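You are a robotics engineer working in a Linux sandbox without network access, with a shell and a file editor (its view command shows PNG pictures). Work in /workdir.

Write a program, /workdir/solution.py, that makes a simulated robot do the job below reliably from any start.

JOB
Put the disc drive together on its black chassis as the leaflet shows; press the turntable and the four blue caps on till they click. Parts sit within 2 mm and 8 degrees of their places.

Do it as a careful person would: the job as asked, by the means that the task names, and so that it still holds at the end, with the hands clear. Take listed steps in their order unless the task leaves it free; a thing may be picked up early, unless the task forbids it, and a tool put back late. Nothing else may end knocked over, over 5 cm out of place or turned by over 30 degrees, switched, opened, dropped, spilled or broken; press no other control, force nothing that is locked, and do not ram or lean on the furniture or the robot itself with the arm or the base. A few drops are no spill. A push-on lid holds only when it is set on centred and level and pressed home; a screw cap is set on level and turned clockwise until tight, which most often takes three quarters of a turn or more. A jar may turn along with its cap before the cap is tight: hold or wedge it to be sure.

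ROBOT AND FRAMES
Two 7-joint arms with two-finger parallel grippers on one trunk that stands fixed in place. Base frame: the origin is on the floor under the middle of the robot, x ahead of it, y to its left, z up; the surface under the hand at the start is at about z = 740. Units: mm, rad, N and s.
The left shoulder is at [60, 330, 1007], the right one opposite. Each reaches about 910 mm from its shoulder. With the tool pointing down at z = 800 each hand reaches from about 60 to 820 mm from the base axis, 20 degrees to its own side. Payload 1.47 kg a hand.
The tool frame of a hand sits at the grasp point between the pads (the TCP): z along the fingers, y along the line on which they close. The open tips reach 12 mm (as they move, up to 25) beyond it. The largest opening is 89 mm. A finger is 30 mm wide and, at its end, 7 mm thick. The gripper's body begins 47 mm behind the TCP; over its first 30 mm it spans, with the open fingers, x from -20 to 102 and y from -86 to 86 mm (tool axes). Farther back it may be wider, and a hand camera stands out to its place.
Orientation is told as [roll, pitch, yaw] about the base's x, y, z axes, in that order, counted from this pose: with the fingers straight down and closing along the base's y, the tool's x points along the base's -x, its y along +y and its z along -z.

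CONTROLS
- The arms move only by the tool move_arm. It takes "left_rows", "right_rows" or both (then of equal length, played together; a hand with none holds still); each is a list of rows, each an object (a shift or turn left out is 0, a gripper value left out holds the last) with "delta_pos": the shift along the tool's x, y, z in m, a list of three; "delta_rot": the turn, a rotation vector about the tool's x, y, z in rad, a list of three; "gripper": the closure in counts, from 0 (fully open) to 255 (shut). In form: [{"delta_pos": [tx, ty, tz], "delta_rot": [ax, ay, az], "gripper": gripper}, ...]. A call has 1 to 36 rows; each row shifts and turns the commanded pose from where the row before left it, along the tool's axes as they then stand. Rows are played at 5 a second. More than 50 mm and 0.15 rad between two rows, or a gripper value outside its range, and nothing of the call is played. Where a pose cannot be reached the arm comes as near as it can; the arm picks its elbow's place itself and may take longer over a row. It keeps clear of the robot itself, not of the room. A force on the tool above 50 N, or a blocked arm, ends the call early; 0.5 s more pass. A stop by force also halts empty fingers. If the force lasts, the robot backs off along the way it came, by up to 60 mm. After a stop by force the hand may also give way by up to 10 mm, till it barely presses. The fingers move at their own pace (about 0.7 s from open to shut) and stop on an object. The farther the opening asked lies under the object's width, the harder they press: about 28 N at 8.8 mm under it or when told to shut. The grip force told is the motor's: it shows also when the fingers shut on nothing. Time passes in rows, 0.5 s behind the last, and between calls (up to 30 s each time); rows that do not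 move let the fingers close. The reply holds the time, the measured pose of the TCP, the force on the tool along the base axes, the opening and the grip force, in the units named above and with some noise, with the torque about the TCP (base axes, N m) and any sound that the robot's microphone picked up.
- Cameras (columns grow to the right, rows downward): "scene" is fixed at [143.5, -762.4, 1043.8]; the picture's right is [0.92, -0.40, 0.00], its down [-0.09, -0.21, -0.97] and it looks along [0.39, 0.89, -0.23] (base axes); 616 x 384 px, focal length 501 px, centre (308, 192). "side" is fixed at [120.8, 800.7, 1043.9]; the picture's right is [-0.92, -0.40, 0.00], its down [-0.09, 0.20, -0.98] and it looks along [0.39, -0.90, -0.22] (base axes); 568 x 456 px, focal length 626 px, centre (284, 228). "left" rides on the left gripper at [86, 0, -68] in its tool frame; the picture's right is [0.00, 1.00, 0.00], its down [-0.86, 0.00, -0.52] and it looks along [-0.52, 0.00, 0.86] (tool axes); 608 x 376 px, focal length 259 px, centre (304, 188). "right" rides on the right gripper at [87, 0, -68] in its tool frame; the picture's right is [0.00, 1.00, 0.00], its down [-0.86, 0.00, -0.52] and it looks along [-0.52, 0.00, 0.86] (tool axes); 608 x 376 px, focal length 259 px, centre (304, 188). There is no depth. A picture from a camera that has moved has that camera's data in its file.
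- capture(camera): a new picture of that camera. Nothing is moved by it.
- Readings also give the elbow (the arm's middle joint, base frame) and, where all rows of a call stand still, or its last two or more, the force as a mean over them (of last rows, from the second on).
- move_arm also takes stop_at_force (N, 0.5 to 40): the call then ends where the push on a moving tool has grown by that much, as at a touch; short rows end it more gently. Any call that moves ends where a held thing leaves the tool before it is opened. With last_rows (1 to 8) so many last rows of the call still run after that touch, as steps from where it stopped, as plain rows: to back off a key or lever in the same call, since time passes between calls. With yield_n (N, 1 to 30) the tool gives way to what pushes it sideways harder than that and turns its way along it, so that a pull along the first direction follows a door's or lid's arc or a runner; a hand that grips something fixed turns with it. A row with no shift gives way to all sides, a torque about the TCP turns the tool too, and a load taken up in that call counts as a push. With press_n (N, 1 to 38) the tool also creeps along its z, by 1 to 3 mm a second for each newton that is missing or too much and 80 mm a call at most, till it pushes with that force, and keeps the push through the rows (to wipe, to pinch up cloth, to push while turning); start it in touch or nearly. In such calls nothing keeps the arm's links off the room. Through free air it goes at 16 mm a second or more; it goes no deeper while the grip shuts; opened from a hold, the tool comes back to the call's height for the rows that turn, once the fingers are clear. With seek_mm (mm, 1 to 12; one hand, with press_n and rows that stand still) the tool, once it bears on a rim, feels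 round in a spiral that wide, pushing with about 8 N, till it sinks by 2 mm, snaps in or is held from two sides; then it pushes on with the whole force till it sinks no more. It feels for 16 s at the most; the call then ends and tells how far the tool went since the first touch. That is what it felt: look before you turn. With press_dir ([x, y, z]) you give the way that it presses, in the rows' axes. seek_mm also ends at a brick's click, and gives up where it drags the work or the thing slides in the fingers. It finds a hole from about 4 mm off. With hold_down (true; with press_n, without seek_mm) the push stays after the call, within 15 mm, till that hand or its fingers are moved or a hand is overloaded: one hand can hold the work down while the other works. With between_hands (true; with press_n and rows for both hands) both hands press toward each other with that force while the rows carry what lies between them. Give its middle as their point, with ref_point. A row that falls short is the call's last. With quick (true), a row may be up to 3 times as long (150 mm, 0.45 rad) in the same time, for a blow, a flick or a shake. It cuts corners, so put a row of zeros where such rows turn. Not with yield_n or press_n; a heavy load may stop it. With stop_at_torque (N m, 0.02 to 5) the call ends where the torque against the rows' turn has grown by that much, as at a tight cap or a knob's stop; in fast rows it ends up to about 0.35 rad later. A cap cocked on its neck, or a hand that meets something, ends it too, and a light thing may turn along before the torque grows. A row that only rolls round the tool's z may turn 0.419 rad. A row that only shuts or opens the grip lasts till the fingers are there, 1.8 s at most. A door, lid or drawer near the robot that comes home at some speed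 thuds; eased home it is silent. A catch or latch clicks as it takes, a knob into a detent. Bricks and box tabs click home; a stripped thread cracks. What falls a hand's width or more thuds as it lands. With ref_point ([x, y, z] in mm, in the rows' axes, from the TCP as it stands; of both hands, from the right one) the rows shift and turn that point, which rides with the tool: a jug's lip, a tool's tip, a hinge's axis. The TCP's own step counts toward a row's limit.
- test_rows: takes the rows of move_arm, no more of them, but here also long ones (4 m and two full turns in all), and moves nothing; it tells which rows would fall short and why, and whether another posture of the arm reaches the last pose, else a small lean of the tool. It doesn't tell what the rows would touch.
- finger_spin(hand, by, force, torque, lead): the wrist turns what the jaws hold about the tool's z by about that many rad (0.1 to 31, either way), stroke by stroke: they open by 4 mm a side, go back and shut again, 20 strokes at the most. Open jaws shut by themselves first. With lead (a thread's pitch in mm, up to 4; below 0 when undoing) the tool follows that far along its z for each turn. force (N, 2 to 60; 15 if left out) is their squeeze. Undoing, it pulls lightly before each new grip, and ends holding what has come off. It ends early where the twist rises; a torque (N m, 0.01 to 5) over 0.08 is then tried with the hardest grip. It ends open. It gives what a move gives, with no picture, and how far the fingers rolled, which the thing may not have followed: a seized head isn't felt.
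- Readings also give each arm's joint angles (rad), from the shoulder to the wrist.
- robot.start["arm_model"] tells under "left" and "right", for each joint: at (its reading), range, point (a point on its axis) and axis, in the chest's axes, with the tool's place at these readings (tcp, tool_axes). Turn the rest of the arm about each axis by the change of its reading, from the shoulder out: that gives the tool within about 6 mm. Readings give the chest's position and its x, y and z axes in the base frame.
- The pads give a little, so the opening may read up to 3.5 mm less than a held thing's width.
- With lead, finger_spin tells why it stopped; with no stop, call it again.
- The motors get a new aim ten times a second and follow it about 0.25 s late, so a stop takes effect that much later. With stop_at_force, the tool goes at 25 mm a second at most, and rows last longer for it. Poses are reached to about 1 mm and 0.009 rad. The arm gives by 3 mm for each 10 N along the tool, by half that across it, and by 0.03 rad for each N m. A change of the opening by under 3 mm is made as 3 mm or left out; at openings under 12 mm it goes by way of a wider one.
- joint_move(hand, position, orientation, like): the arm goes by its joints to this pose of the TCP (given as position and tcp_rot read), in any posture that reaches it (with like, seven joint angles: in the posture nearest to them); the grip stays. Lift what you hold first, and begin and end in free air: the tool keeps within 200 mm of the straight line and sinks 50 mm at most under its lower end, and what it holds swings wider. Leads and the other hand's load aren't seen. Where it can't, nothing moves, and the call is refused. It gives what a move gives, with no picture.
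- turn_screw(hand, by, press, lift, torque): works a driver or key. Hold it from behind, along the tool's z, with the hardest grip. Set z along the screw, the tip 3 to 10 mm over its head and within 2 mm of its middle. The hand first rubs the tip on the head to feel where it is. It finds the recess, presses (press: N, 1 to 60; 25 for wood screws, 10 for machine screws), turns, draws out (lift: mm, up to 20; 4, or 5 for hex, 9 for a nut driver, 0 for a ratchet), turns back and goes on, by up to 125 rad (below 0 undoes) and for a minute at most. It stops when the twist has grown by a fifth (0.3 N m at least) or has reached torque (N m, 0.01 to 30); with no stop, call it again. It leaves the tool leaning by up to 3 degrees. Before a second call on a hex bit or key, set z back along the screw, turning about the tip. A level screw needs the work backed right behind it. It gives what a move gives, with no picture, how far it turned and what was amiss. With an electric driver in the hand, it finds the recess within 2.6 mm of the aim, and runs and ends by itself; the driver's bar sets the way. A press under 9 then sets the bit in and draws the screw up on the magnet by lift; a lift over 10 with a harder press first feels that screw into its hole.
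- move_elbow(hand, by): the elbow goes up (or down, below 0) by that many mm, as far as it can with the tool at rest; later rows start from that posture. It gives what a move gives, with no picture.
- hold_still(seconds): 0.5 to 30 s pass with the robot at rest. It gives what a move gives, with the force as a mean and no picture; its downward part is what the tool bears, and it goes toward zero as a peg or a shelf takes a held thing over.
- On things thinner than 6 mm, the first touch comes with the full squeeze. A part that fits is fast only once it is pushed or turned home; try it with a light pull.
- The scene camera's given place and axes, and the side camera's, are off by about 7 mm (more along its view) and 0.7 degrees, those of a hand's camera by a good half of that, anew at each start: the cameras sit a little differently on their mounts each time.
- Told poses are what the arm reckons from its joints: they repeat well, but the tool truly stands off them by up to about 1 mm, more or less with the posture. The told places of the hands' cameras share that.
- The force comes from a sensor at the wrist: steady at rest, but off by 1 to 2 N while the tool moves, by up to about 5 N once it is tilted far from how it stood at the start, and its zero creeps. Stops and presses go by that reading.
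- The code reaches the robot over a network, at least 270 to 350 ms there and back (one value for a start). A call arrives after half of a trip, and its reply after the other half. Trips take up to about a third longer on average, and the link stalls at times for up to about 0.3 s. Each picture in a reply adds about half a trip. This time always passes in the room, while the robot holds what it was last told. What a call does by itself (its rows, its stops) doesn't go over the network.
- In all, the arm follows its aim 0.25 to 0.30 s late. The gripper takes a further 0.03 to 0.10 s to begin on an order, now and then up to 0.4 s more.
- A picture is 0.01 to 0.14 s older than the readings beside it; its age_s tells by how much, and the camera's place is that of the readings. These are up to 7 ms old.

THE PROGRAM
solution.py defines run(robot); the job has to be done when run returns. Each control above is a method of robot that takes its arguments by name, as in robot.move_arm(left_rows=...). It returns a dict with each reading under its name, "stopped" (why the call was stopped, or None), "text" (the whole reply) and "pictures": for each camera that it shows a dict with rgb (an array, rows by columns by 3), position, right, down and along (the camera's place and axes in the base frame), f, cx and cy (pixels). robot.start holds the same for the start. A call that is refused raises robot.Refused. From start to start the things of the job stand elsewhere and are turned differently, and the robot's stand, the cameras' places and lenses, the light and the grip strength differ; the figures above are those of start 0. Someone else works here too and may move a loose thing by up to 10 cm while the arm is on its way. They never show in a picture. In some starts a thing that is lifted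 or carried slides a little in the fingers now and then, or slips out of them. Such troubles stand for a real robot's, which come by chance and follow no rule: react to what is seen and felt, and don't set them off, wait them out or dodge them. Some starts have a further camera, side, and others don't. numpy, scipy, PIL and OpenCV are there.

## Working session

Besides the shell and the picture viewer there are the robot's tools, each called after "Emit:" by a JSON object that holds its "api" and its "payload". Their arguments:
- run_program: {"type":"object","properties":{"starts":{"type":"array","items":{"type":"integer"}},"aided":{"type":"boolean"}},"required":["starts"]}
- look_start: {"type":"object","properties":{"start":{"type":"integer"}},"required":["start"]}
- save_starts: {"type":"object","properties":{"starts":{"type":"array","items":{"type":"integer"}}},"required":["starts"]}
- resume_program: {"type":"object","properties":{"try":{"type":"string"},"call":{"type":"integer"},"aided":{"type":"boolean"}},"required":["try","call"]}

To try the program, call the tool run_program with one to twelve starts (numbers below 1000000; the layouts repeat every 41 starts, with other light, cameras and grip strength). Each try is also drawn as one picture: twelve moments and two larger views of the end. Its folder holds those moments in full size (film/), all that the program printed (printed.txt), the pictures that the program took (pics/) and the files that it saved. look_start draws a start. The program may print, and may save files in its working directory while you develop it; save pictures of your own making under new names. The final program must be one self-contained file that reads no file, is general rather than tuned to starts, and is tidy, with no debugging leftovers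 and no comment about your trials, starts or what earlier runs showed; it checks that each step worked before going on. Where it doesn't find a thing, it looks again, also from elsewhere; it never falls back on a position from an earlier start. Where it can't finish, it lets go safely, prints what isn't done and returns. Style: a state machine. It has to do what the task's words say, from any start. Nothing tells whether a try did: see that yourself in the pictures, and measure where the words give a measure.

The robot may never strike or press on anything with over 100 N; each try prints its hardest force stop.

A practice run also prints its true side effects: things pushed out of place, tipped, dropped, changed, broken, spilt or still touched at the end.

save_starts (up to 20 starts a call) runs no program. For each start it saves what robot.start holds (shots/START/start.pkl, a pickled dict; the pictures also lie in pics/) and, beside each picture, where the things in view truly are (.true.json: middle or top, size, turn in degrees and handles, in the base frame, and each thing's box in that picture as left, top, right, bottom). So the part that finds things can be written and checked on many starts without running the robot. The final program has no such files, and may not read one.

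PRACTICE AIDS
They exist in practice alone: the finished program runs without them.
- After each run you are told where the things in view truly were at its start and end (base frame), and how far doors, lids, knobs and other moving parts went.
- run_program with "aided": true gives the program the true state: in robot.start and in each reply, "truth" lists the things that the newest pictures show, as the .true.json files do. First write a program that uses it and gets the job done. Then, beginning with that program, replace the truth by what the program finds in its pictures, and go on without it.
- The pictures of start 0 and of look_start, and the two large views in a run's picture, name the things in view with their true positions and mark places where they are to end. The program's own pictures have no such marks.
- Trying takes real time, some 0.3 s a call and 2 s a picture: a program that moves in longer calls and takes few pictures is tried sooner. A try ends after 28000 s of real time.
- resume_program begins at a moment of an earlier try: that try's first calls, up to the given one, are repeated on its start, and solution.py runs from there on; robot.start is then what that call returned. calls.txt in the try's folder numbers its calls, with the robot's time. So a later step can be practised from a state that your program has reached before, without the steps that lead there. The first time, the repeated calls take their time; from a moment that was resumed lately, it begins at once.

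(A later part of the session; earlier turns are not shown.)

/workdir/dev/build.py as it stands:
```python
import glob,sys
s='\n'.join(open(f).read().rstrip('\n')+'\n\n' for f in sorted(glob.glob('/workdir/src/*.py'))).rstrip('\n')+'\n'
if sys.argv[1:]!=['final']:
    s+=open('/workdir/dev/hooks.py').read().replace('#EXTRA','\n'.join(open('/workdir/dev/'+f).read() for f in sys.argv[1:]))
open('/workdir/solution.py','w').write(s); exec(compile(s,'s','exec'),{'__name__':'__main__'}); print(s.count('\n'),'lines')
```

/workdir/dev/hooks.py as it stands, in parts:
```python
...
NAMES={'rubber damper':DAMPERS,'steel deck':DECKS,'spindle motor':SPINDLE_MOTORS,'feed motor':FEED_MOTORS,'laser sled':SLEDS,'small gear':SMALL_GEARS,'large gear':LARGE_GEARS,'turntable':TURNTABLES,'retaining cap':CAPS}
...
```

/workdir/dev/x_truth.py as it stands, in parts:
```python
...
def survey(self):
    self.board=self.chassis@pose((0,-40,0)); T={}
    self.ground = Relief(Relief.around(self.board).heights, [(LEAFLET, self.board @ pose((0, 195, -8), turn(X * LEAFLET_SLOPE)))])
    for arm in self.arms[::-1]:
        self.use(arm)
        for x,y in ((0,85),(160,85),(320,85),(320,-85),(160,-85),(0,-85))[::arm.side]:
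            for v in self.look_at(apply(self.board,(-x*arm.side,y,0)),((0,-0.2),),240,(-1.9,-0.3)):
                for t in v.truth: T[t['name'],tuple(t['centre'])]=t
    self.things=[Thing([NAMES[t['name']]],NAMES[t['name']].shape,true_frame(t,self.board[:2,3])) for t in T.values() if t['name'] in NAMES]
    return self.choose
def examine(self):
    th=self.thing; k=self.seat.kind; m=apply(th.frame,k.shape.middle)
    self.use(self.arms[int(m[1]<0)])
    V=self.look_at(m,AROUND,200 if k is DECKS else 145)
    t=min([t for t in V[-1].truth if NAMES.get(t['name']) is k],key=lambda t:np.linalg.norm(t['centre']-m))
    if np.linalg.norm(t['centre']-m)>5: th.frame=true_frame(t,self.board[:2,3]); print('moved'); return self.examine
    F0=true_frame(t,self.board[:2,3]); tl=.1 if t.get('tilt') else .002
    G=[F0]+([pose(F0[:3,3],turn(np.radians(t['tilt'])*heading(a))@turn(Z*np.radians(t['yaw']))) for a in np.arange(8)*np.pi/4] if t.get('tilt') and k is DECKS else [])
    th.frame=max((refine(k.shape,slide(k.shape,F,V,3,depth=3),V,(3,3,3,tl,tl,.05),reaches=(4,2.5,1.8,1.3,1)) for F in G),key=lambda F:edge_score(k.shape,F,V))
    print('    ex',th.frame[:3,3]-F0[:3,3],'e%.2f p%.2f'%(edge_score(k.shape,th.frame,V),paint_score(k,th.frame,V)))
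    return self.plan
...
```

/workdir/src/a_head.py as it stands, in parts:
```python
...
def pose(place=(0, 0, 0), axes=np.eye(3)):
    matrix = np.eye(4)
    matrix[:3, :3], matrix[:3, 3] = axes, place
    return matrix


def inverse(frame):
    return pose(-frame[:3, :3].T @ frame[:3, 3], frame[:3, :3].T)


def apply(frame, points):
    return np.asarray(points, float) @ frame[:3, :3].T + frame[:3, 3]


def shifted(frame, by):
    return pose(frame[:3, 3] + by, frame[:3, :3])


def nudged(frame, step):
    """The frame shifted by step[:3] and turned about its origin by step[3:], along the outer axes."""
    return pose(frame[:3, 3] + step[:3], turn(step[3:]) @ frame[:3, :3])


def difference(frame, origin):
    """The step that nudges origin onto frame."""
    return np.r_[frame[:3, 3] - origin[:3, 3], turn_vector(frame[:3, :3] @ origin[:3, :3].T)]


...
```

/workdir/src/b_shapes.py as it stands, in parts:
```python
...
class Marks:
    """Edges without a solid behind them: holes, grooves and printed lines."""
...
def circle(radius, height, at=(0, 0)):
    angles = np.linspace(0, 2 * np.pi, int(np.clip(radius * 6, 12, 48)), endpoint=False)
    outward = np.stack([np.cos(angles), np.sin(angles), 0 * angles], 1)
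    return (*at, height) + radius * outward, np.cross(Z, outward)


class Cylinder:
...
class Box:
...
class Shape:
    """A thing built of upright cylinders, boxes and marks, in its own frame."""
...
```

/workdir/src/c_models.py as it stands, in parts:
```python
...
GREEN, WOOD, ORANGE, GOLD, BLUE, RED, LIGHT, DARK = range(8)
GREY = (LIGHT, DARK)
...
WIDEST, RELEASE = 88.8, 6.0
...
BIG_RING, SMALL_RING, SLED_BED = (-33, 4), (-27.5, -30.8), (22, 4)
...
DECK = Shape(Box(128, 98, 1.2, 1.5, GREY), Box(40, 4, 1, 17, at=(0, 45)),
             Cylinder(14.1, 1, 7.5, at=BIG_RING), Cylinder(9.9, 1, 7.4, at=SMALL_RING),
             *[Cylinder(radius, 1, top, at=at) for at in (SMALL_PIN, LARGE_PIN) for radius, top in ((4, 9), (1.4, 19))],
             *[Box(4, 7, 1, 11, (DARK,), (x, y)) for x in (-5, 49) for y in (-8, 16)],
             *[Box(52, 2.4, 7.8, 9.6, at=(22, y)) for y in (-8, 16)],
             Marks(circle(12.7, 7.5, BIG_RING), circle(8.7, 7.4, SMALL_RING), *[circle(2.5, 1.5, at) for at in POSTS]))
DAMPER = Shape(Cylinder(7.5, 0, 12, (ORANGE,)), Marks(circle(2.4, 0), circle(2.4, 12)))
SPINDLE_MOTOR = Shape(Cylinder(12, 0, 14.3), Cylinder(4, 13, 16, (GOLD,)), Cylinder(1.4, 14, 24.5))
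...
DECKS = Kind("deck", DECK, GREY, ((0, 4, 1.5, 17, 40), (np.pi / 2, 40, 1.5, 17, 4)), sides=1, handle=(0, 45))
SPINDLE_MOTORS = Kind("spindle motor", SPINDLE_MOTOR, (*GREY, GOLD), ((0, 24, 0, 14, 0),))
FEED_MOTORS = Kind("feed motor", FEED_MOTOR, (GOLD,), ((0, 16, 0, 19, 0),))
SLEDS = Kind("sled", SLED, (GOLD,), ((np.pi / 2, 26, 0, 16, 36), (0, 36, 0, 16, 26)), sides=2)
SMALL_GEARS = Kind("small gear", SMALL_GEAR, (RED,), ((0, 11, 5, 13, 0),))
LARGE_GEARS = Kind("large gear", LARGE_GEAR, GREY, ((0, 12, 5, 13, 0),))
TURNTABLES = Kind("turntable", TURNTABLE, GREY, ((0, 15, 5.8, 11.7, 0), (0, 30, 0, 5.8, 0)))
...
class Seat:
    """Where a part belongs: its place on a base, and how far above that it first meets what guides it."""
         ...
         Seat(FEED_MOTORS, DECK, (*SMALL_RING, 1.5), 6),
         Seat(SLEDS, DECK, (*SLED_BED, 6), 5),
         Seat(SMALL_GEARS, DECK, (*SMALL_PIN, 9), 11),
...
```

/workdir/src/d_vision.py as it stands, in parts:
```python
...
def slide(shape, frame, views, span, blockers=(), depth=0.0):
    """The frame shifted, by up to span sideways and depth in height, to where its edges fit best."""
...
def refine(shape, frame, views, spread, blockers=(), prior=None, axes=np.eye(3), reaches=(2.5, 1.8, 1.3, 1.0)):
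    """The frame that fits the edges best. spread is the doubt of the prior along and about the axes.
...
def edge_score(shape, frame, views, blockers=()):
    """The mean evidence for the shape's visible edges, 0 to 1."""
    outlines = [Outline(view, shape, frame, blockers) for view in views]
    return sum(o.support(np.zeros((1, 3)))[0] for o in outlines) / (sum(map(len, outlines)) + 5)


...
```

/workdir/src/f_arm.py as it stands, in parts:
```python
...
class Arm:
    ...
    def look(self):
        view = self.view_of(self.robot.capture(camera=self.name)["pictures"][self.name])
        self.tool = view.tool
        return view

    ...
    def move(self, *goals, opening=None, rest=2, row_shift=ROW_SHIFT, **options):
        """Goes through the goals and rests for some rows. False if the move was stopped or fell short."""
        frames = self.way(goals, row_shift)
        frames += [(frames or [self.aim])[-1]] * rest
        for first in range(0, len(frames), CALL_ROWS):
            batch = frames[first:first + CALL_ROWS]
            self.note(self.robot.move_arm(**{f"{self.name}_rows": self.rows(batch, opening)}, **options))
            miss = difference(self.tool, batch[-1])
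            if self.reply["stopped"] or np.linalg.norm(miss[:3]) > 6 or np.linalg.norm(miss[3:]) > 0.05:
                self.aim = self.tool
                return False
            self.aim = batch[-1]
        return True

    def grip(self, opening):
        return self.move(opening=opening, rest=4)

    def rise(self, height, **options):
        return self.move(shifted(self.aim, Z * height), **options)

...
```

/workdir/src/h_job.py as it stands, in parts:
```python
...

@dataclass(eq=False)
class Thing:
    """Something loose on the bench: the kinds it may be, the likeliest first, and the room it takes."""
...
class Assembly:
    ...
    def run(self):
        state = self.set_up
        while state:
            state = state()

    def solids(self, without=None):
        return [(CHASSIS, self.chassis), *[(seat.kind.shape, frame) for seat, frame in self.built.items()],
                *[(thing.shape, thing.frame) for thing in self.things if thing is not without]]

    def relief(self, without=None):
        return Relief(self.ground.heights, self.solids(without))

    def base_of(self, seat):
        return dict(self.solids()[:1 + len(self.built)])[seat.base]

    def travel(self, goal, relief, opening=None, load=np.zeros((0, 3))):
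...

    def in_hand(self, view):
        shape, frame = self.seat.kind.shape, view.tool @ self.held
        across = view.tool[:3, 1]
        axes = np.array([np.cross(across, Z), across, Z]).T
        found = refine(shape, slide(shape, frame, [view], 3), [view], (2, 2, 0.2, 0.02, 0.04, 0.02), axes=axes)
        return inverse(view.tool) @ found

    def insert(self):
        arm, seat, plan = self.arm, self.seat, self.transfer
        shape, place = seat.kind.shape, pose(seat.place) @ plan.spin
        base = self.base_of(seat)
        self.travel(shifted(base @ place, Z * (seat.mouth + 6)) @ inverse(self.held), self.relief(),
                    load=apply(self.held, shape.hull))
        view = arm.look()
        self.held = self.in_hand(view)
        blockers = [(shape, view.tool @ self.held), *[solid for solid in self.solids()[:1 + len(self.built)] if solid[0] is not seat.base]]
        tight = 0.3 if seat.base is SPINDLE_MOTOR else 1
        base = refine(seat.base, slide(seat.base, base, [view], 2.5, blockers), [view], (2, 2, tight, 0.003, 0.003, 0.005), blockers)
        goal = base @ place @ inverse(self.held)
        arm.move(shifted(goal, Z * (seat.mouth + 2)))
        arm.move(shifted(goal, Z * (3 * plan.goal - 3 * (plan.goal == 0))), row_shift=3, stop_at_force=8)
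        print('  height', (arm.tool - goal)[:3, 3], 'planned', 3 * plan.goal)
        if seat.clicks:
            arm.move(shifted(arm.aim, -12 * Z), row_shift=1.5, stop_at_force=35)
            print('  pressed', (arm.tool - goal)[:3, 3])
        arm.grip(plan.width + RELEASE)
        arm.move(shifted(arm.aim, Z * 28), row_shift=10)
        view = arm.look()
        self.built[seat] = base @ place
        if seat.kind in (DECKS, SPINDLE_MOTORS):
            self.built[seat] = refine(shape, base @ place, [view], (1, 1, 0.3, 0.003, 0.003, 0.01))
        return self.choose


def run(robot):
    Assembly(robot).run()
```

View /tmp/a.png

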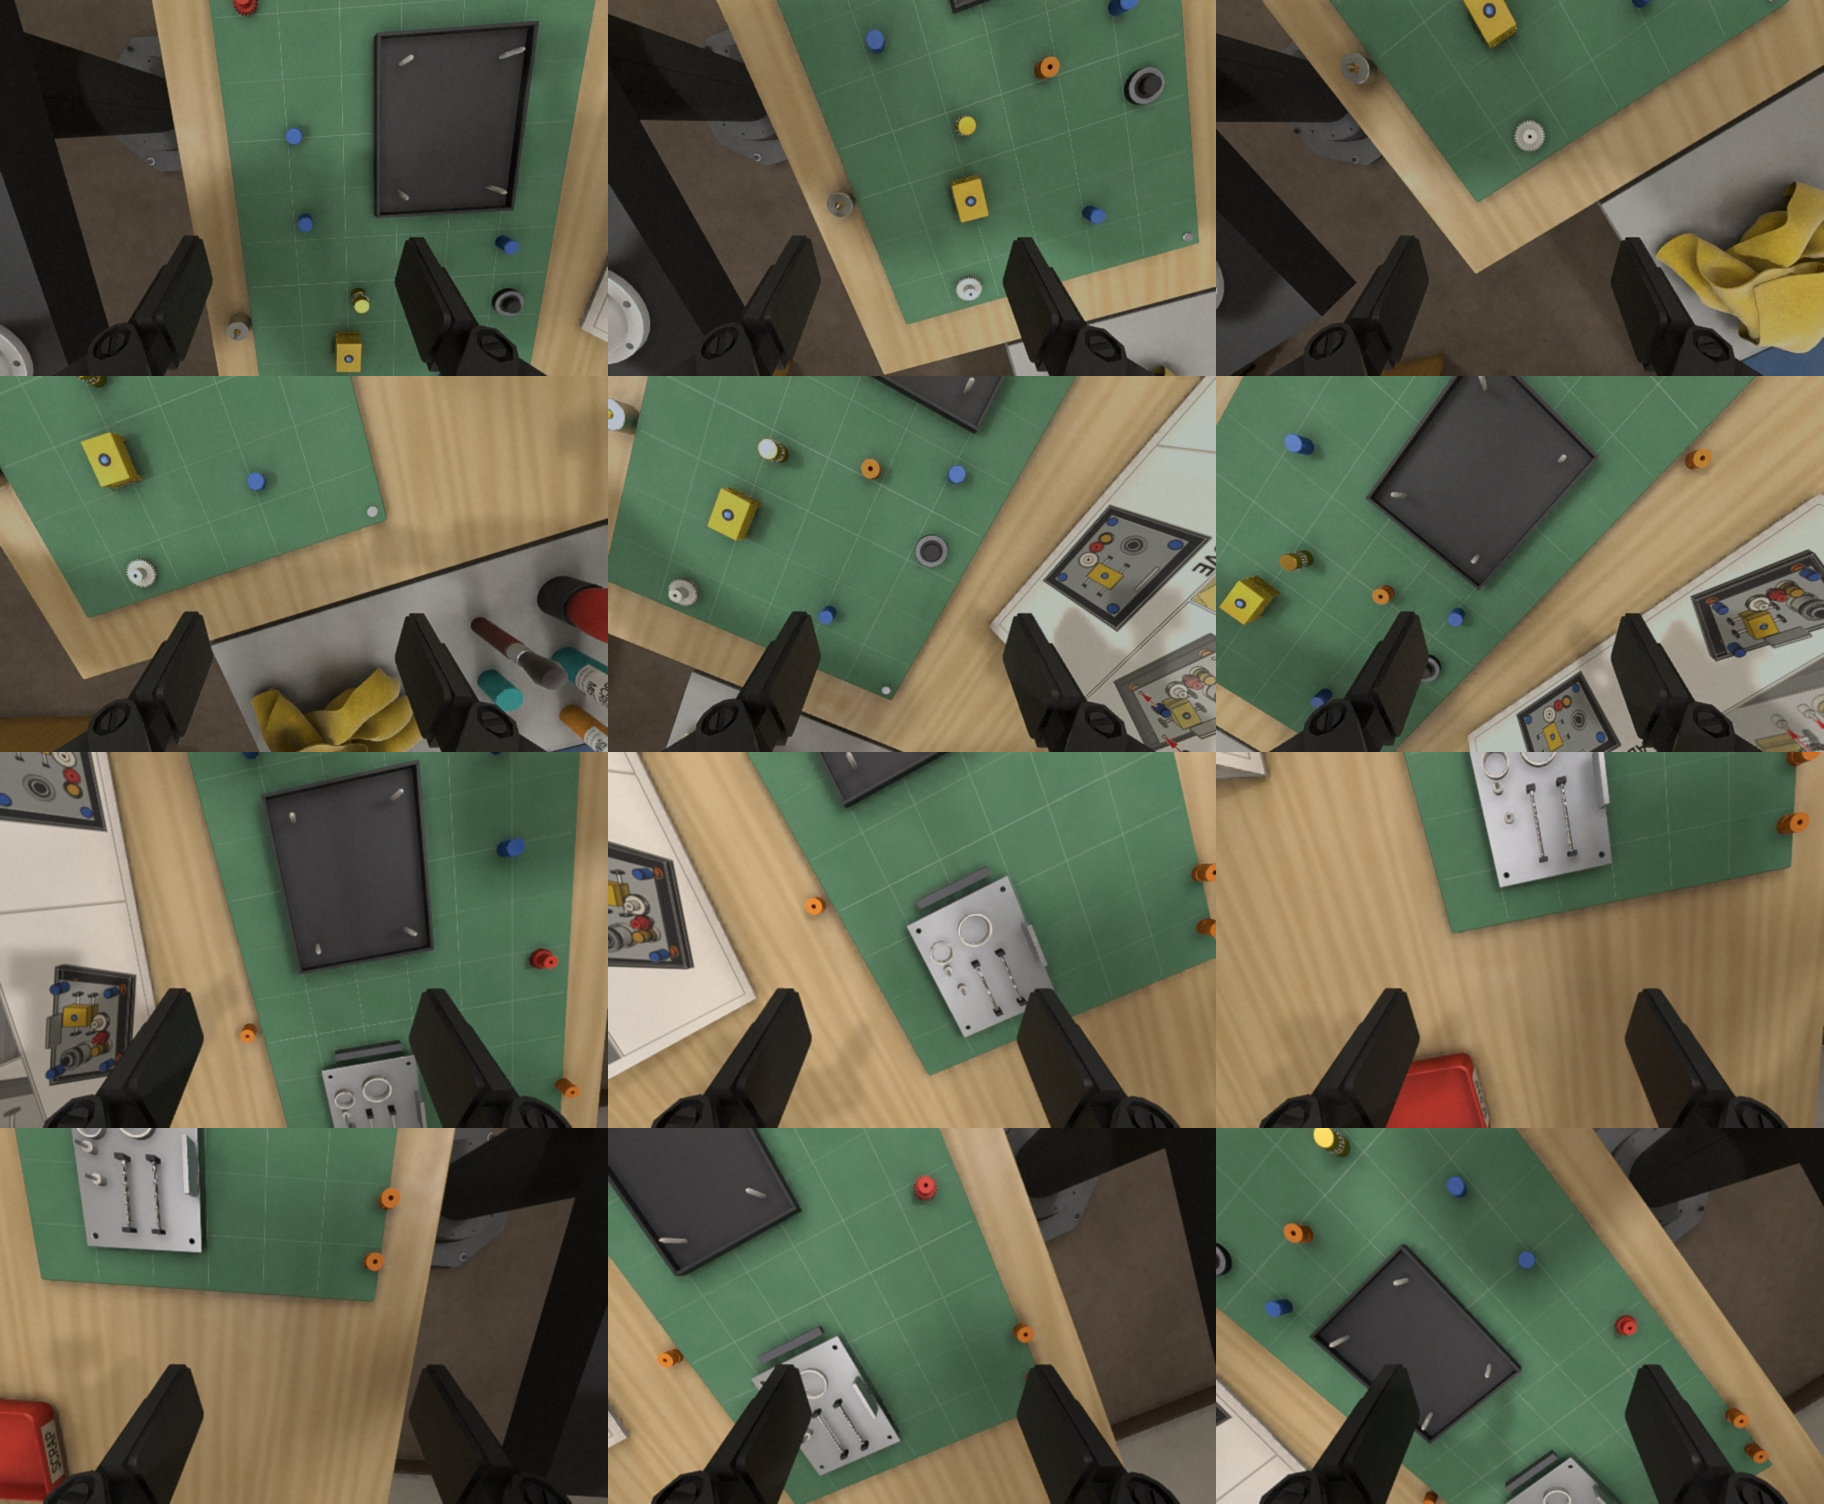

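```bash
cd /workdir; python - <<'E'
import re
p='src/c_models.py'; s=open(p).read()
a=s.index('DAMPER = Shape'); b=s.index('@dataclass(eq=False)\nclass Kind')
s=s[:a]+'''DAMPER = Shape(Cylinder(7.5, 0, 3.5, (ORANGE,)), Cylinder(6, 3, 9, (ORANGE,)), Cylinder(7.5, 8.5, 12, (ORANGE,)),
               Marks(circle(2.1, 0), circle(2.1, 12)))
SPINDLE_MOTOR = Shape(Cylinder(11.8, 0, 15.2), Cylinder(4, 14, 16.5, (GOLD,)), Cylinder(1.4, 15, 24.5))
FEED_MOTOR = Shape(Cylinder(7.9, 0, 8, (GOLD,)), Cylinder(7.6, 7.5, 19, (GOLD,)))
SLED = Shape(Box(26, 36, 4.7, 16.8, (GOLD,)), *[Box(26, 4, 0, 5, (GOLD,), (0, y)) for y in (-16, 16)],
             Cylinder(5, 16, 17.5, (BLUE, *GREY)))
SMALL_GEAR = Shape(Cylinder(8.6, 0, 5, (RED,)), Cylinder(6, 4, 13.2, (RED,)), Marks(circle(1.6, 0), circle(1.6, 13.2)))
LARGE_GEAR = Shape(Cylinder(12.2, 0, 5, (LIGHT,)), Cylinder(6, 4, 13.2, (LIGHT,)), Marks(circle(1.6, 0), circle(1.6, 13.2)))
TURNTABLE = Shape(Cylinder(15, 0, 5.8, GREY), Cylinder(7.5, 5, 11.7, (DARK,)), Marks(circle(10.5, 5.8), circle(1.6, 0)))
CAP = Shape(Cylinder(7, 0, 13, (BLUE,)), Marks(circle(2.3, 0), circle(7, 10.5)))


'''+s[b:]
s=s.replace('((0, 11, 5, 13, 0),)','((0, 12, 5, 13, 0),)').replace('((0, 24, 0, 14, 0),)','((0, 24, 0, 15, 0),)')
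s=s.replace('Seat(SLEDS, DECK, (*SLED_BED, 6), 5)','Seat(SLEDS, DECK, (*SLED_BED, 4.5), 6)')
open(p,'w').write(s)

p='src/f_arm.py'; s=open(p).read()
s=s.replace('''            self.aim = batch[-1]
        return True
''','''            self.aim = batch[-1]
        if goals and rest and not options:
            self.aim = nudged(self.aim, 0.45 * miss)
        return True
''')
open(p,'w').write(s)

p='src/h_job.py'; s=open(p).read()
a=s.index('    def in_hand'); b=s.index('def run(robot)')
s=s[:a]+'''    def in_hand(self, view):
        held = self.held.copy()
        held[1, 3] -= apply(held, (*self.seat.kind.handle, 6))[1]
        shape, frame = self.seat.kind.shape, view.tool @ held
        across = view.tool[:3, 1]
        axes = np.array([np.cross(across, Z), across, Z]).T
        found = refine(shape, frame, [view], (1, 0.1, 0.2, 0.005, 0.02, 0.01), axes=axes)
        return inverse(view.tool) @ found

    def insert(self):
        arm, seat, plan = self.arm, self.seat, self.transfer
        shape, place = seat.kind.shape, pose(seat.place) @ plan.spin
        base = self.base_of(seat)
        self.travel(shifted(base @ place, Z * (seat.mouth + 8)) @ inverse(self.held), self.relief(),
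                    load=apply(self.held, shape.hull))
        for offset in ((0, 0), (0, 0), (1.2, 0), (-1.2, 0), (0, 1.2), (0, -1.2), (2.4, 0), (-2.4, 0)):
            view = arm.look()
            self.held = self.in_hand(view)
            blockers = [(shape, view.tool @ self.held), *[solid for solid in self.solids()[:1 + len(self.built)] if solid[0] is not seat.base]]
            old = base
            base = refine(seat.base, slide(seat.base, base, [view], 4, blockers), [view], (2, 2, 0.3, 0.003, 0.003, 0.02), blockers)
            print('  base', difference(base, old) * [1, 1, 1, 57, 57, 57], base[2, 3].round(2), 'e%.2f' % edge_score(seat.base, base, [view], blockers))
            goal = base @ place @ inverse(self.held)
            across = view.tool[:3, 1]
            aimed = shifted(goal, offset[0] * np.cross(across, -Z) + offset[1] * across)
            arm.move(shifted(aimed, Z * (seat.mouth + 5)))
            arm.move(shifted(aimed, Z * (seat.mouth + 2)))
            print('  over', (arm.tool - aimed)[:3, 3] @ arm.tool[:3, :3])
            arm.move(shifted(aimed, Z * (3 * plan.goal - 3 * (plan.goal == 0))), row_shift=1.5, stop_at_force=5)
            height = (arm.tool - goal)[2, 3]
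            print('  height', (arm.tool - goal)[:3, 3] @ arm.tool[:3, :3], 'planned', 3 * plan.goal, 'mouth', seat.mouth, offset)
            if height < max(seat.mouth - 3, 3 * plan.goal + 1):
                break
            arm.move(shifted(goal, Z * (seat.mouth + 8)))
        if seat.clicks:
            for force in (15, 25, 38):
                arm.move(shifted(arm.aim, -20 * Z), row_shift=1.2, stop_at_force=force)
                print('  pressed', (arm.tool - goal)[:3, 3], arm.reply['text'])
                if 'click' in arm.reply['text']:
                    break
        arm.grip(plan.width + RELEASE)
        arm.move(shifted(arm.aim, Z * 28), row_shift=10)
        view = arm.look()
        print('  true', [(t['centre'], t['tilt']) for t in view.truth if NAMES.get(t['name']) is seat.kind and np.linalg.norm(t['centre'] - (base @ place)[:3, 3]) < 25], apply(base @ place, shape.middle))
        self.built[seat] = base @ place
        if seat.kind in (DECKS, SPINDLE_MOTORS):
            self.built[seat] = refine(shape, base @ place, [view], (1, 1, 0.3, 0.003, 0.003, 0.01))
        return self.choose


'''+s[b:]
s=s.replace('''        while state:
            state = state()
''','''        while state:
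            try:
                state = state()
            except Stuck:
                print('STUCK')
                self.arm.grip(WIDEST)
                self.arm.rise(30)
                state = self.survey
                self.stuck = getattr(self, 'stuck', 0) + 1
                if self.stuck > 5:
                    return
''')
open(p,'w').write(s)
p='dev/x_truth.py'; s=open(p).read()
s=s.replace("for t in T.values() if t['name'] in NAMES]","for t in T.values() if t['name'] in NAMES and all(np.linalg.norm(t['centre']-apply(f,s.kind.shape.middle))>9 for s,f in self.built.items() if s.kind is NAMES[t['name']])]")
s=s.replace("    print('    ex'","    z=th.frame[2,3]; th.frame=th.frame if t.get('tilt') or k is DECKS else refine(k.shape,pose((*th.frame[:2,3],748 if z>745 else 740),th.frame[:3,:3]),V,(3,3,.1,tl,tl,.05))\n    print('    z%.2f'%z,'ex'")
open(p,'w').write(s)
E
python dev/build.py x_truth.py
```

```text
1091 lines
```

Emit:
{"api": "run_program", "payload": {"starts": [45,46,54,56], "aided": true}}

```text
start 45: the program ran to its end; ended at 1080 s after 769 calls; force stops 1, the hardest at 51 N; side effects: none; picture: runs/009_start45/film.png
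truly, at the start (base frame, mm): rubber damper middle [580.0, 187.0, 754.0], turned -5.0 degrees; rubber damper middle [612.0, 223.0, 754.0], turned -177.0 degrees; rubber damper middle [559.0, 151.0, 754.0], turned -74.0 degrees; rubber damper middle [375.0, 101.0, 754.0], turned -13.0 degrees; steel deck middle [490.0, 319.0, 763.0], turned 87.0 degrees; spindle motor middle [624.0, 57.0, 760.0], turned 109.0 degrees; feed motor middle [411.0, -293.0, 757.0], turned -128.0 degrees; small gear middle [445.0, 179.0, 754.0], turned -30.0 degrees; large gear middle [366.0, 149.0, 754.0], turned -98.0 degrees; laser sled middle [639.0, -78.0, 756.0], turned -38.0 degrees; retaining cap middle [323.0, -214.0, 746.0], turned -23.0 degrees; retaining cap middle [654.0, -150.0, 746.0], turned -109.0 degrees; retaining cap middle [475.0, -102.0, 754.0], turned 12.0 degrees; retaining cap middle [437.0, 110.0, 754.0], turned -83.0 degrees; turntable middle [547.0, -209.0, 754.0], turned -26.0 degrees; green antistatic board middle [491.0, 50.0, 747.0], turned -90.0 degrees
truly, at the end (base frame, mm): rubber damper middle [573.0, -2.0, 758.0], turned -22.0 degrees; rubber damper middle [574.0, 108.0, 758.0], turned 167.0 degrees; rubber damper middle [492.0, 108.0, 758.0], turned -114.0 degrees; rubber damper middle [491.0, -2.0, 758.0], turned -14.0 degrees; steel deck middle [532.0, 53.0, 774.0], turned -91.0 degrees; spindle motor middle [536.0, 87.0, 778.0], turned 109.0 degrees; feed motor middle [502.0, 81.0, 775.0], turned -98.0 degrees; small gear middle [500.0, 63.0, 779.0], turned -30.0 degrees; large gear middle [503.0, 41.0, 779.0], turned -98.0 degrees; laser sled middle [536.0, 32.0, 776.0], turned 89.0 degrees; retaining cap middle [573.0, -2.0, 772.0],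 turned 52.0 degrees; retaining cap middle [664.0, -152.0, 746.0], turned -104.0 degrees; retaining cap middle [475.0, -102.0, 754.0], turned 12.0 degrees; retaining cap middle [437.0, 110.0, 754.0], turned -83.0 degrees; turntable middle [536.0, 87.0, 788.0], turned 4.0 degrees; disc drive leaflet middle [818.0, 7.0, 873.0], turned -85.0 degrees
rce': 6} miss [ 0.43 -0.11 -0.17] F [ 0.2 -0.2  0. ] w 22.8  
    hand d [-0.11 -0.21  0.02 -0.    0.01 -0.  ] e0.34 p-0.73 true-est [ 0.84 -0.32 -0.5 ] 0
pick[cap] t991 #184 
    cannot right [575.15 107.41 812.78] roll -2.372587920199752 right hand would fall short: row 8, 9 (row 8: joint 1 at its end (1 is at the shoulder); short by 25.0 mm and 0.052 rad; another posture of the arm reaches the last pose)
    cannot right [575.15 107.41 812.78] roll -2.372587920199752 right hand would fall short: row 8, 9 (row 8: joint 1 at its end (1 is at the shoulder); short by 29.0 mm and 0.052 rad; another posture of the arm reaches the last pose)
    cannot right [575.15 107.41 812.78] roll -2.372587920199752 right hand would fall short: row 9, 10 (row 9: joint 1 at its end (1 is at the shoulder); short by 39.0 mm and 0.07 rad; another posture of the arm reaches the last pose)
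    cannot right [575.15 107.41 812.78] roll -2.372587920199752 right hand would fall short: row 18, 19 (row 18: joint 1 at its end (1 is at the shoulder); short by 20.0 mm and 0.0 rad; another posture of the arm reaches the last pose)
STUCK
survey[cap] t1045 #196 
    z740.77 ex [0.01 0.43 0.55] e0.64 p0.66
examine[cap] t1059 #199 ['cap'] [ 662.01 -154.57  740.05] tilt 0
plan[cap] t1059 #199 right cost 1.1 w14 lean -0 held [ 4.    0.   29.95] goal 0
    mv r t1070 {'stop_at_force': 6} miss [-0.12 -0.32 -0.46] F [ 0.1 -0.5  0.1] w 22.4  
    hand d [-0.16 -0.22  0.01  0.01 -0.01  0.  ] e0.30 p-0.51 true-est [ 0.34  0.18 -0.51] 0
pick[cap] t1074 #201 
    cannot right [574.83 107.   812.59] roll -2.37057617574715 right hand would fall short: row 8, 9 (row 8: joint 1 at its end (1 is at the shoulder); short by 22.0 mm and 0.035 rad; another posture of the arm reaches the last pose)
    cannot right [574.83 107.   812.59] roll -2.37057617574715 right hand would fall short: row 8, 9 (row 8: joint 1 at its end (1 is at the shoulder); short by 27.0 mm and 0.052 rad; another posture of the arm reaches the last pose)
    cannot right [574.83 107.   812.59] roll -2.37057617574715 right hand would fall short: row 9, 10 (row 9: joint 1 at its end (1 is at the shoulder); short by 37.0 mm and 0.07 rad; another posture of the arm reaches the last pose)
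    cannot right [574.83 107.   812.59] roll -2.37057617574715 right hand would fall short: row 18, 19 (row 18: joint 1 at its end (1 is at the shoulder); short by 17.0 mm and 0.0 rad; another posture of the arm reaches the last pose)
STUCK
real 1244 cpu 38

start 46: the program ran to its end; ended at 838 s after 551 calls; force stops 0; side effects: none; picture: runs/009_start46/film.png
truly, at the start (base frame, mm): rubber damper middle [357.0, 105.0, 754.0], turned -24.0 degrees; rubber damper middle [435.0, 114.0, 754.0], turned 120.0 degrees; rubber damper middle [321.0, 327.0, 746.0], turned 163.0 degrees; rubber damper middle [483.0, -127.0, 754.0], turned 77.0 degrees; steel deck middle [519.0, 323.0, 764.0], turned -60.0 degrees; spindle motor middle [430.0, -76.0, 760.0], turned -66.0 degrees; feed motor middle [584.0, -83.0, 757.0], turned 114.0 degrees; small gear middle [352.0, -287.0, 754.0], turned -104.0 degrees; large gear middle [582.0, 167.0, 754.0], turned -128.0 degrees; laser sled middle [396.0, 8.0, 756.0], turned 39.0 degrees; retaining cap middle [535.0, -294.0, 754.0], turned -143.0 degrees; retaining cap middle [406.0, -238.0, 754.0], turned 71.0 degrees; retaining cap middle [345.0, -33.0, 754.0], turned 5.0 degrees; retaining cap middle [366.0, -222.0, 754.0], turned -111.0 degrees; turntable middle [511.0, -240.0, 754.0], turned 158.0 degrees; green antistatic board middle [491.0, 50.0, 747.0], turned -90.0 degrees
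truly, at the end (base frame, mm): rubber damper middle [579.0, 0.0, 758.0], turned -10.0 degrees; rubber damper middle [581.0, 111.0, 758.0], turned 134.0 degrees; rubber damper middle [499.0, 112.0, 758.0], turned -107.0 degrees; rubber damper middle [497.0, 1.0, 758.0], turned 75.0 degrees; steel deck middle [539.0, 56.0, 774.0], turned -91.0 degrees; spindle motor middle [544.0, 90.0, 778.0], turned -82.0 degrees; feed motor middle [523.0, 83.0, 779.0], turned 110.0 degrees; small gear middle [504.0, 58.0, 782.0], turned -127.0 degrees; large gear middle [510.0, 44.0, 779.0], turned -149.0 degrees; laser sled middle [546.0, 33.0, 778.0], turned 85.0 degrees; retaining cap middle [579.0, 0.0, 772.0], turned -113.0 degrees; retaining cap middle [580.0, 110.0, 772.0], turned 99.0 degrees; retaining cap middle [498.0, 111.0, 772.0], turned 6.0 degrees; retaining cap middle [497.0, 1.0, 772.0], turned -98.0 degrees; turntable middle [573.0, 68.0, 779.0], turned -102.0 degrees; green antistatic board middle [491.0, 50.0, 747.0], turned -90.0 degrees
ight hand): the force on the tool changed by as much as was asked; the commanded pose now lies on the row's line, as far along as the tool got
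    mv r t829 {'stop_at_force': 25} miss [ 0.2  0.7 14.8] F [0.3 0.2 0.9] w 13.5 stopped in row 16 (right hand): the force on the tool changed by as mu 
  pressed [ 0.69  0.95 -3.25] clock: 829.0
left_position: [400.5, 470.0, 1011.3]
left_tcp_rot: [0.004, -0.001, 1.899]
left_wrist_force: [-0.3, 0.1, -0.2]
left_torque: [0.04, -0.05, 0.01]
left_grip_width: 17.9
left_grip_force: 0.0
left_joint angles: [0.997, -0.895, -0.993, 2.22, -0.714, 1.538, -0.977]
left_elbow: [-18.0, 531.0, 1212.0]
right_position: [495.6, 2.6, 790.7]
right_tcp_rot: [0.0, -0.012, -1.328]
right_wrist_force: [0.3, 0.2, 0.9]
right_torque: [0.09, 0.01, -0.01]
right_grip_width: 13.5
right_grip_force: 20.7
right_joint angles: [1.248, 0.611, -0.658, 1.887, 0.487, 0.817, -1.48]
right_elbow: [155.1, -147.9, 1223.0]
right joints allow a turn about the tool's z of: [4.887, -2.443]
chest position: [0.1, -0.2, 1007.1]
chest axes: [[1.0, 0.0, 0.0], [0.0, 1.0, 0.0], [0.0, 0.0, 1.0]]
heard: snap
stopped in row 16 (right hand): the force on the tool changed by as much as was asked; the commanded pose now lies on the row's line, as far along as the tool got
    mv r t833 {'stop_at_force': 38} miss [ 0.5 -0.1 19.9] F [-2.3 -1.8  4.2] w 13.5 stopped in row 18 (right hand): the force on the tool changed by as mu 
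  pressed [ 1.19  0.85 -3.35] clock: 833.4
left_position: [400.4, 470.0, 1011.3]
left_tcp_rot: [0.004, -0.001, 1.899]
left_wrist_force: [-0.1, 0.0, 0.1]
left_torque: [0.04, -0.02, 0.0]
left_grip_width: 17.9
left_grip_force: 0.1
left_joint angles: [0.997, -0.895, -0.993, 2.22, -0.714, 1.538, -0.977]
left_elbow: [-18.0, 531.0, 1212.0]
right_position: [496.1, 2.5, 790.6]
right_tcp_rot: [0.005, -0.01, -1.326]
right_wrist_force: [-2.3, -1.8, 4.2]
right_torque: [0.08, 0.12, -0.03]
right_grip_width: 13.5
right_grip_force: 20.8
right_joint angles: [1.239, 0.604, -0.646, 1.894, 0.478, 0.803, -1.477]
right_elbow: [155.0, -150.0, 1223.8]
right joints allow a turn about the tool's z of: [4.887, -2.443]
chest position: [-0.0, -0.2, 1007.1]
chest axes: [[1.0, 0.0, 0.0002], [0.0, 1.0, 0.0001], [-0.0002, -0.0001, 1.0]]
stopped in row 18 (right hand): the force on the tool changed by as much as was asked; the commanded pose now lies on the row's line, as far along as the tool got
  true [([497.0, 1.0, 772.0], 0)] [495.21   0.41 771.87]
insert[cap] t838 #141 
real 1310 cpu 32

start 54: the program ran to its end; ended at 797 s after 495 calls; force stops 0; side effects: none; picture: runs/009_start54/film.png
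truly, at the start (base frame, mm): rubber damper middle [445.0, 321.0, 754.0], turned 113.0 degrees; rubber damper middle [507.0, 438.0, 754.0], turned 94.0 degrees; rubber damper middle [544.0, -2.0, 754.0], turned -10.0 degrees; rubber damper middle [501.0, 397.0, 754.0], turned 31.0 degrees; steel deck middle [601.0, 386.0, 763.0], turned -66.0 degrees; spindle motor middle [372.0, 25.0, 752.0], turned 36.0 degrees; feed motor middle [695.0, -97.0, 757.0], turned -70.0 degrees; small gear middle [666.0, -36.0, 754.0], turned -131.0 degrees; large gear middle [531.0, -240.0, 754.0], turned -120.0 degrees; laser sled middle [683.0, 17.0, 756.0], turned -53.0 degrees; retaining cap middle [644.0, 217.0, 754.0], turned 52.0 degrees; retaining cap middle [431.0, 91.0, 754.0], turned -109.0 degrees; retaining cap middle [376.0, 157.0, 746.0], turned 60.0 degrees; retaining cap middle [371.0, -245.0, 746.0], turned 155.0 degrees; turntable middle [410.0, -26.0, 754.0], turned -113.0 degrees; green antistatic board middle [541.0, 100.0, 747.0], turned -90.0 degrees
truly, at the end (base frame, mm): rubber damper middle [633.0, 44.0, 758.0], turned 74.0 degrees; rubber damper middle [634.0, 154.0, 758.0], turned 86.0 degrees; rubber damper middle [552.0, 155.0, 758.0], turned 5.0 degrees; rubber damper middle [551.0, 45.0, 758.0], turned -15.0 degrees; steel deck middle [592.0, 100.0, 774.0], turned -91.0 degrees; spindle motor middle [601.0, 141.0, 782.0], turned 53.0 degrees; feed motor middle [562.0, 128.0, 775.0], turned -37.0 degrees; small gear middle [560.0, 111.0, 779.0], turned -125.0 degrees; large gear middle [564.0, 88.0, 779.0], turned -84.0 degrees; laser sled middle [615.0, 75.0, 778.0], turned 150.0 degrees; retaining cap middle [633.0, 43.0, 772.0], turned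 36.0 degrees; retaining cap middle [666.0, 149.0, 755.0], turned -92.0 degrees; retaining cap middle [553.0, 155.0, 774.0], turned 37.0 degrees; retaining cap middle [551.0, 45.0, 772.0], turned 171.0 degrees; turntable middle [603.0, 150.0, 786.0], turned -33.0 degrees; green antistatic board middle [542.0, 100.0, 747.0], turned -90.0 degrees
nded pose now lies on the row's line, as far along as the tool got
    mv r t788 {'stop_at_force': 25} miss [ 1.8  0.7 15.1] F [-0.2 -0.9  0.4] w 13.4 stopped in row 19 (right hand): the force on the tool changed by as mu 
  pressed [ 2.69  0.92 -3.65] clock: 787.7
left_position: [399.5, 469.5, 1008.9]
left_tcp_rot: [-0.002, -0.002, 1.901]
left_wrist_force: [1.0, 0.4, 0.4]
left_mean force: [1.22, 0.46, 0.55]
left_torque: [-0.05, 0.15, -0.01]
left_grip_width: 19.5
left_grip_force: 0.1
left_joint angles: [-0.525, -0.375, 0.119, 2.288, 0.044, 1.223, -1.672]
left_elbow: [12.0, 294.9, 1299.0]
right_position: [547.9, 43.0, 791.0]
right_tcp_rot: [-0.004, 0.007, -2.899]
right_wrist_force: [-0.2, -0.9, 0.4]
right_mean force: [-8.35, -7.38, 23.75]
right_torque: [0.07, -0.02, 0.03]
right_grip_width: 13.4
right_grip_force: 23.9
right_joint angles: [0.892, 0.707, -0.298, 1.592, 0.253, 0.873, 0.258]
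right_elbow: [214.9, -162.1, 1196.9]
right joints allow a turn about the tool's z of: [3.142, -3.84]
chest position: [-0.1, 0.0, 1006.8]
chest axes: [[1.0, 0.0, 0.0001], [0.0, 1.0, 0.0], [-0.0001, 0.0, 1.0]]
heard: snap
stopped in row 19 (right hand): the force on the tool changed by as much as was asked; the commanded pose now lies on the row's line, as far along as the tool got
    mv r t792 {'stop_at_force': 38} miss [ 1.3  1.  19.7] F [-1.9 -1.5  2. ] w 13.4 stopped in row 18 (right hand): the force on the tool changed by as mu 
  pressed [ 3.99  1.92 -3.95] clock: 792.2
left_position: [399.5, 469.6, 1008.9]
left_tcp_rot: [-0.002, -0.002, 1.901]
left_wrist_force: [1.0, 0.2, 0.6]
left_torque: [0.0, 0.15, -0.01]
left_grip_width: 19.5
left_grip_force: 0.1
left_joint angles: [-0.525, -0.375, 0.119, 2.288, 0.044, 1.223, -1.672]
left_elbow: [12.0, 294.9, 1299.0]
right_position: [549.2, 44.0, 790.7]
right_tcp_rot: [-0.004, 0.007, -2.899]
right_wrist_force: [-1.9, -1.5, 2.0]
right_torque: [0.05, 0.0, 0.0]
right_grip_width: 13.4
right_grip_force: 22.8
right_joint angles: [0.887, 0.712, -0.293, 1.581, 0.25, 0.876, 0.26]
right_elbow: [216.8, -162.1, 1196.0]
right joints allow a turn about the tool's z of: [3.142, -3.84]
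chest position: [-0.2, 0.0, 1006.8]
chest axes: [[1.0, 0.0, 0.0001], [0.0, 1.0, 0.0], [-0.0001, 0.0, 1.0]]
stopped in row 18 (right hand): the force on the tool changed by as much as was asked; the commanded pose now lies on the row's line, as far along as the tool got
  true [([551.0, 45.0, 772.0], 0)] [548.94  43.06 772.2 ]
insert[cap] t796 #126 
real 1229 cpu 31

start 56: the program ran to its end; ended at 435 s after 328 calls; force stops 0; side effects: none; picture: runs/009_start56/film.png
truly, at the start (base frame, mm): rubber damper middle [473.0, 226.0, 746.0], turned -141.0 degrees; rubber damper middle [722.0, 153.0, 754.0], turned -82.0 degrees; rubber damper middle [573.0, 187.0, 754.0], turned -54.0 degrees; rubber damper middle [709.0, -82.0, 754.0], turned 24.0 degrees; steel deck middle [559.0, 358.0, 758.0], turned 115.0 degrees; spindle motor middle [578.0, 72.0, 760.0], turned -57.0 degrees; feed motor middle [604.0, -283.0, 757.0], turned 100.0 degrees; small gear middle [560.0, -135.0, 754.0], turned 108.0 degrees; large gear middle [808.0, 103.0, 746.0], turned 152.0 degrees; laser sled middle [527.0, -226.0, 756.0], turned 31.0 degrees; retaining cap middle [780.0, 35.0, 754.0], turned 172.0 degrees; retaining cap middle [744.0, -107.0, 754.0], turned 131.0 degrees; retaining cap middle [783.0, -83.0, 754.0], turned -17.0 degrees; retaining cap middle [596.0, -27.0, 754.0], turned -144.0 degrees; turntable middle [533.0, -298.0, 754.0], turned -101.0 degrees; green antistatic board middle [641.0, 50.0, 747.0], turned -90.0 degrees
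truly, at the end (base frame, mm): rubber damper middle [720.0, -6.0, 758.0], turned -174.0 degrees; rubber damper middle [721.0, 104.0, 758.0], turned -37.0 degrees; rubber damper middle [639.0, 105.0, 758.0], turned -70.0 degrees; rubber damper middle [639.0, -5.0, 758.0], turned -124.0 degrees; steel deck middle [679.0, 49.0, 774.0], turned -90.0 degrees; spindle motor middle [684.0, 83.0, 778.0], turned -57.0 degrees; feed motor middle [603.0, -282.0, 757.0], turned 97.0 degrees; small gear middle [560.0, -135.0, 754.0], turned 108.0 degrees; large gear middle [808.0, 103.0, 746.0], turned 152.0 degrees; laser sled middle [527.0, -226.0, 756.0], turned 31.0 degrees; retaining cap middle [780.0, 35.0, 754.0], turned 172.0 degrees; retaining cap middle [744.0, -107.0, 754.0], turned 131.0 degrees; retaining cap middle [783.0, -83.0, 754.0], turned -17.0 degrees; retaining cap middle [596.0, -27.0, 754.0], turned -144.0 degrees; turntable middle [533.0, -298.0, 754.0], turned -101.0 degrees; yellow duster middle [685.0, -515.0, 762.0], its own corners [[738.0, -459.0, 741.0], [783.0, -544.0, 743.0], [653.0, -482.0, 792.0], [633.0, -439.0, 741.0]], 20% lying open
 at its end (1 is at the shoulder); short by 10.0 mm and 0.052 rad; another posture of the arm reaches the last pose)
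    cannot right [601.05  23.82 897.09] roll -1.3358979020987867 right hand would fall short: row 15 (row 15: joint 1 at its end (1 is at the shoulder); short by 10.0 mm and 0.052 rad; another posture of the arm reaches the last pose)
    cannot right [601.05  23.82 897.09] roll -1.3358979020987867 right hand would fall short: row 16 (row 16: joint 1 at its end (1 is at the shoulder); short by 10.0 mm and 0.052 rad; another posture of the arm reaches the last pose)
STUCK
    cannot right [601.06  23.84 897.09] roll -1.3381666638923078 right hand would fall short: row 15 (row 15: joint 1 at its end (1 is at the shoulder); short by 10.0 mm and 0.052 rad; another posture of the arm reaches the last pose)
    cannot right [601.06  23.84 897.09] roll -1.3381666638923078 right hand would fall short: row 15 (row 15: joint 1 at its end (1 is at the shoulder); short by 10.0 mm and 0.052 rad; another posture of the arm reaches the last pose)
    cannot right [601.06  23.84 897.09] roll -1.3381666638923078 right hand would fall short: row 15 (row 15: joint 1 at its end (1 is at the shoulder); short by 13.0 mm and 0.07 rad; another posture of the arm reaches the last pose)
    cannot right [601.06  23.84 897.09] roll -1.3381666638923078 right hand would fall short: row 16 (row 16: joint 1 at its end (1 is at the shoulder); short by 17.0 mm and 0.087 rad; another posture of the arm reaches the last pose)
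STUCK
    cannot right [601.06  23.85 897.09] roll -1.3363355619090196 right hand would fall short: row 15 (row 15: joint 1 at its end (1 is at the shoulder); short by 10.0 mm and 0.052 rad; another posture of the arm reaches the last pose)
    cannot right [601.06  23.85 897.09] roll -1.3363355619090196 right hand would fall short: row 15 (row 15: joint 1 at its end (1 is at the shoulder); short by 13.0 mm and 0.07 rad; another posture of the arm reaches the last pose)
    cannot right [601.06  23.85 897.09] roll -1.3363355619090196 right hand would fall short: row 15 (row 15: joint 1 at its end (1 is at the shoulder); short by 17.0 mm and 0.087 rad; another posture of the arm reaches the last pose)
    cannot right [601.06  23.85 897.09] roll -1.3363355619090196 right hand would fall short: row 15 (row 15: joint 1 at its end (1 is at the shoulder); short by 22.0 mm and 0.105 rad; another posture of the arm reaches the last pose)
STUCK
real 473 cpu 20
```

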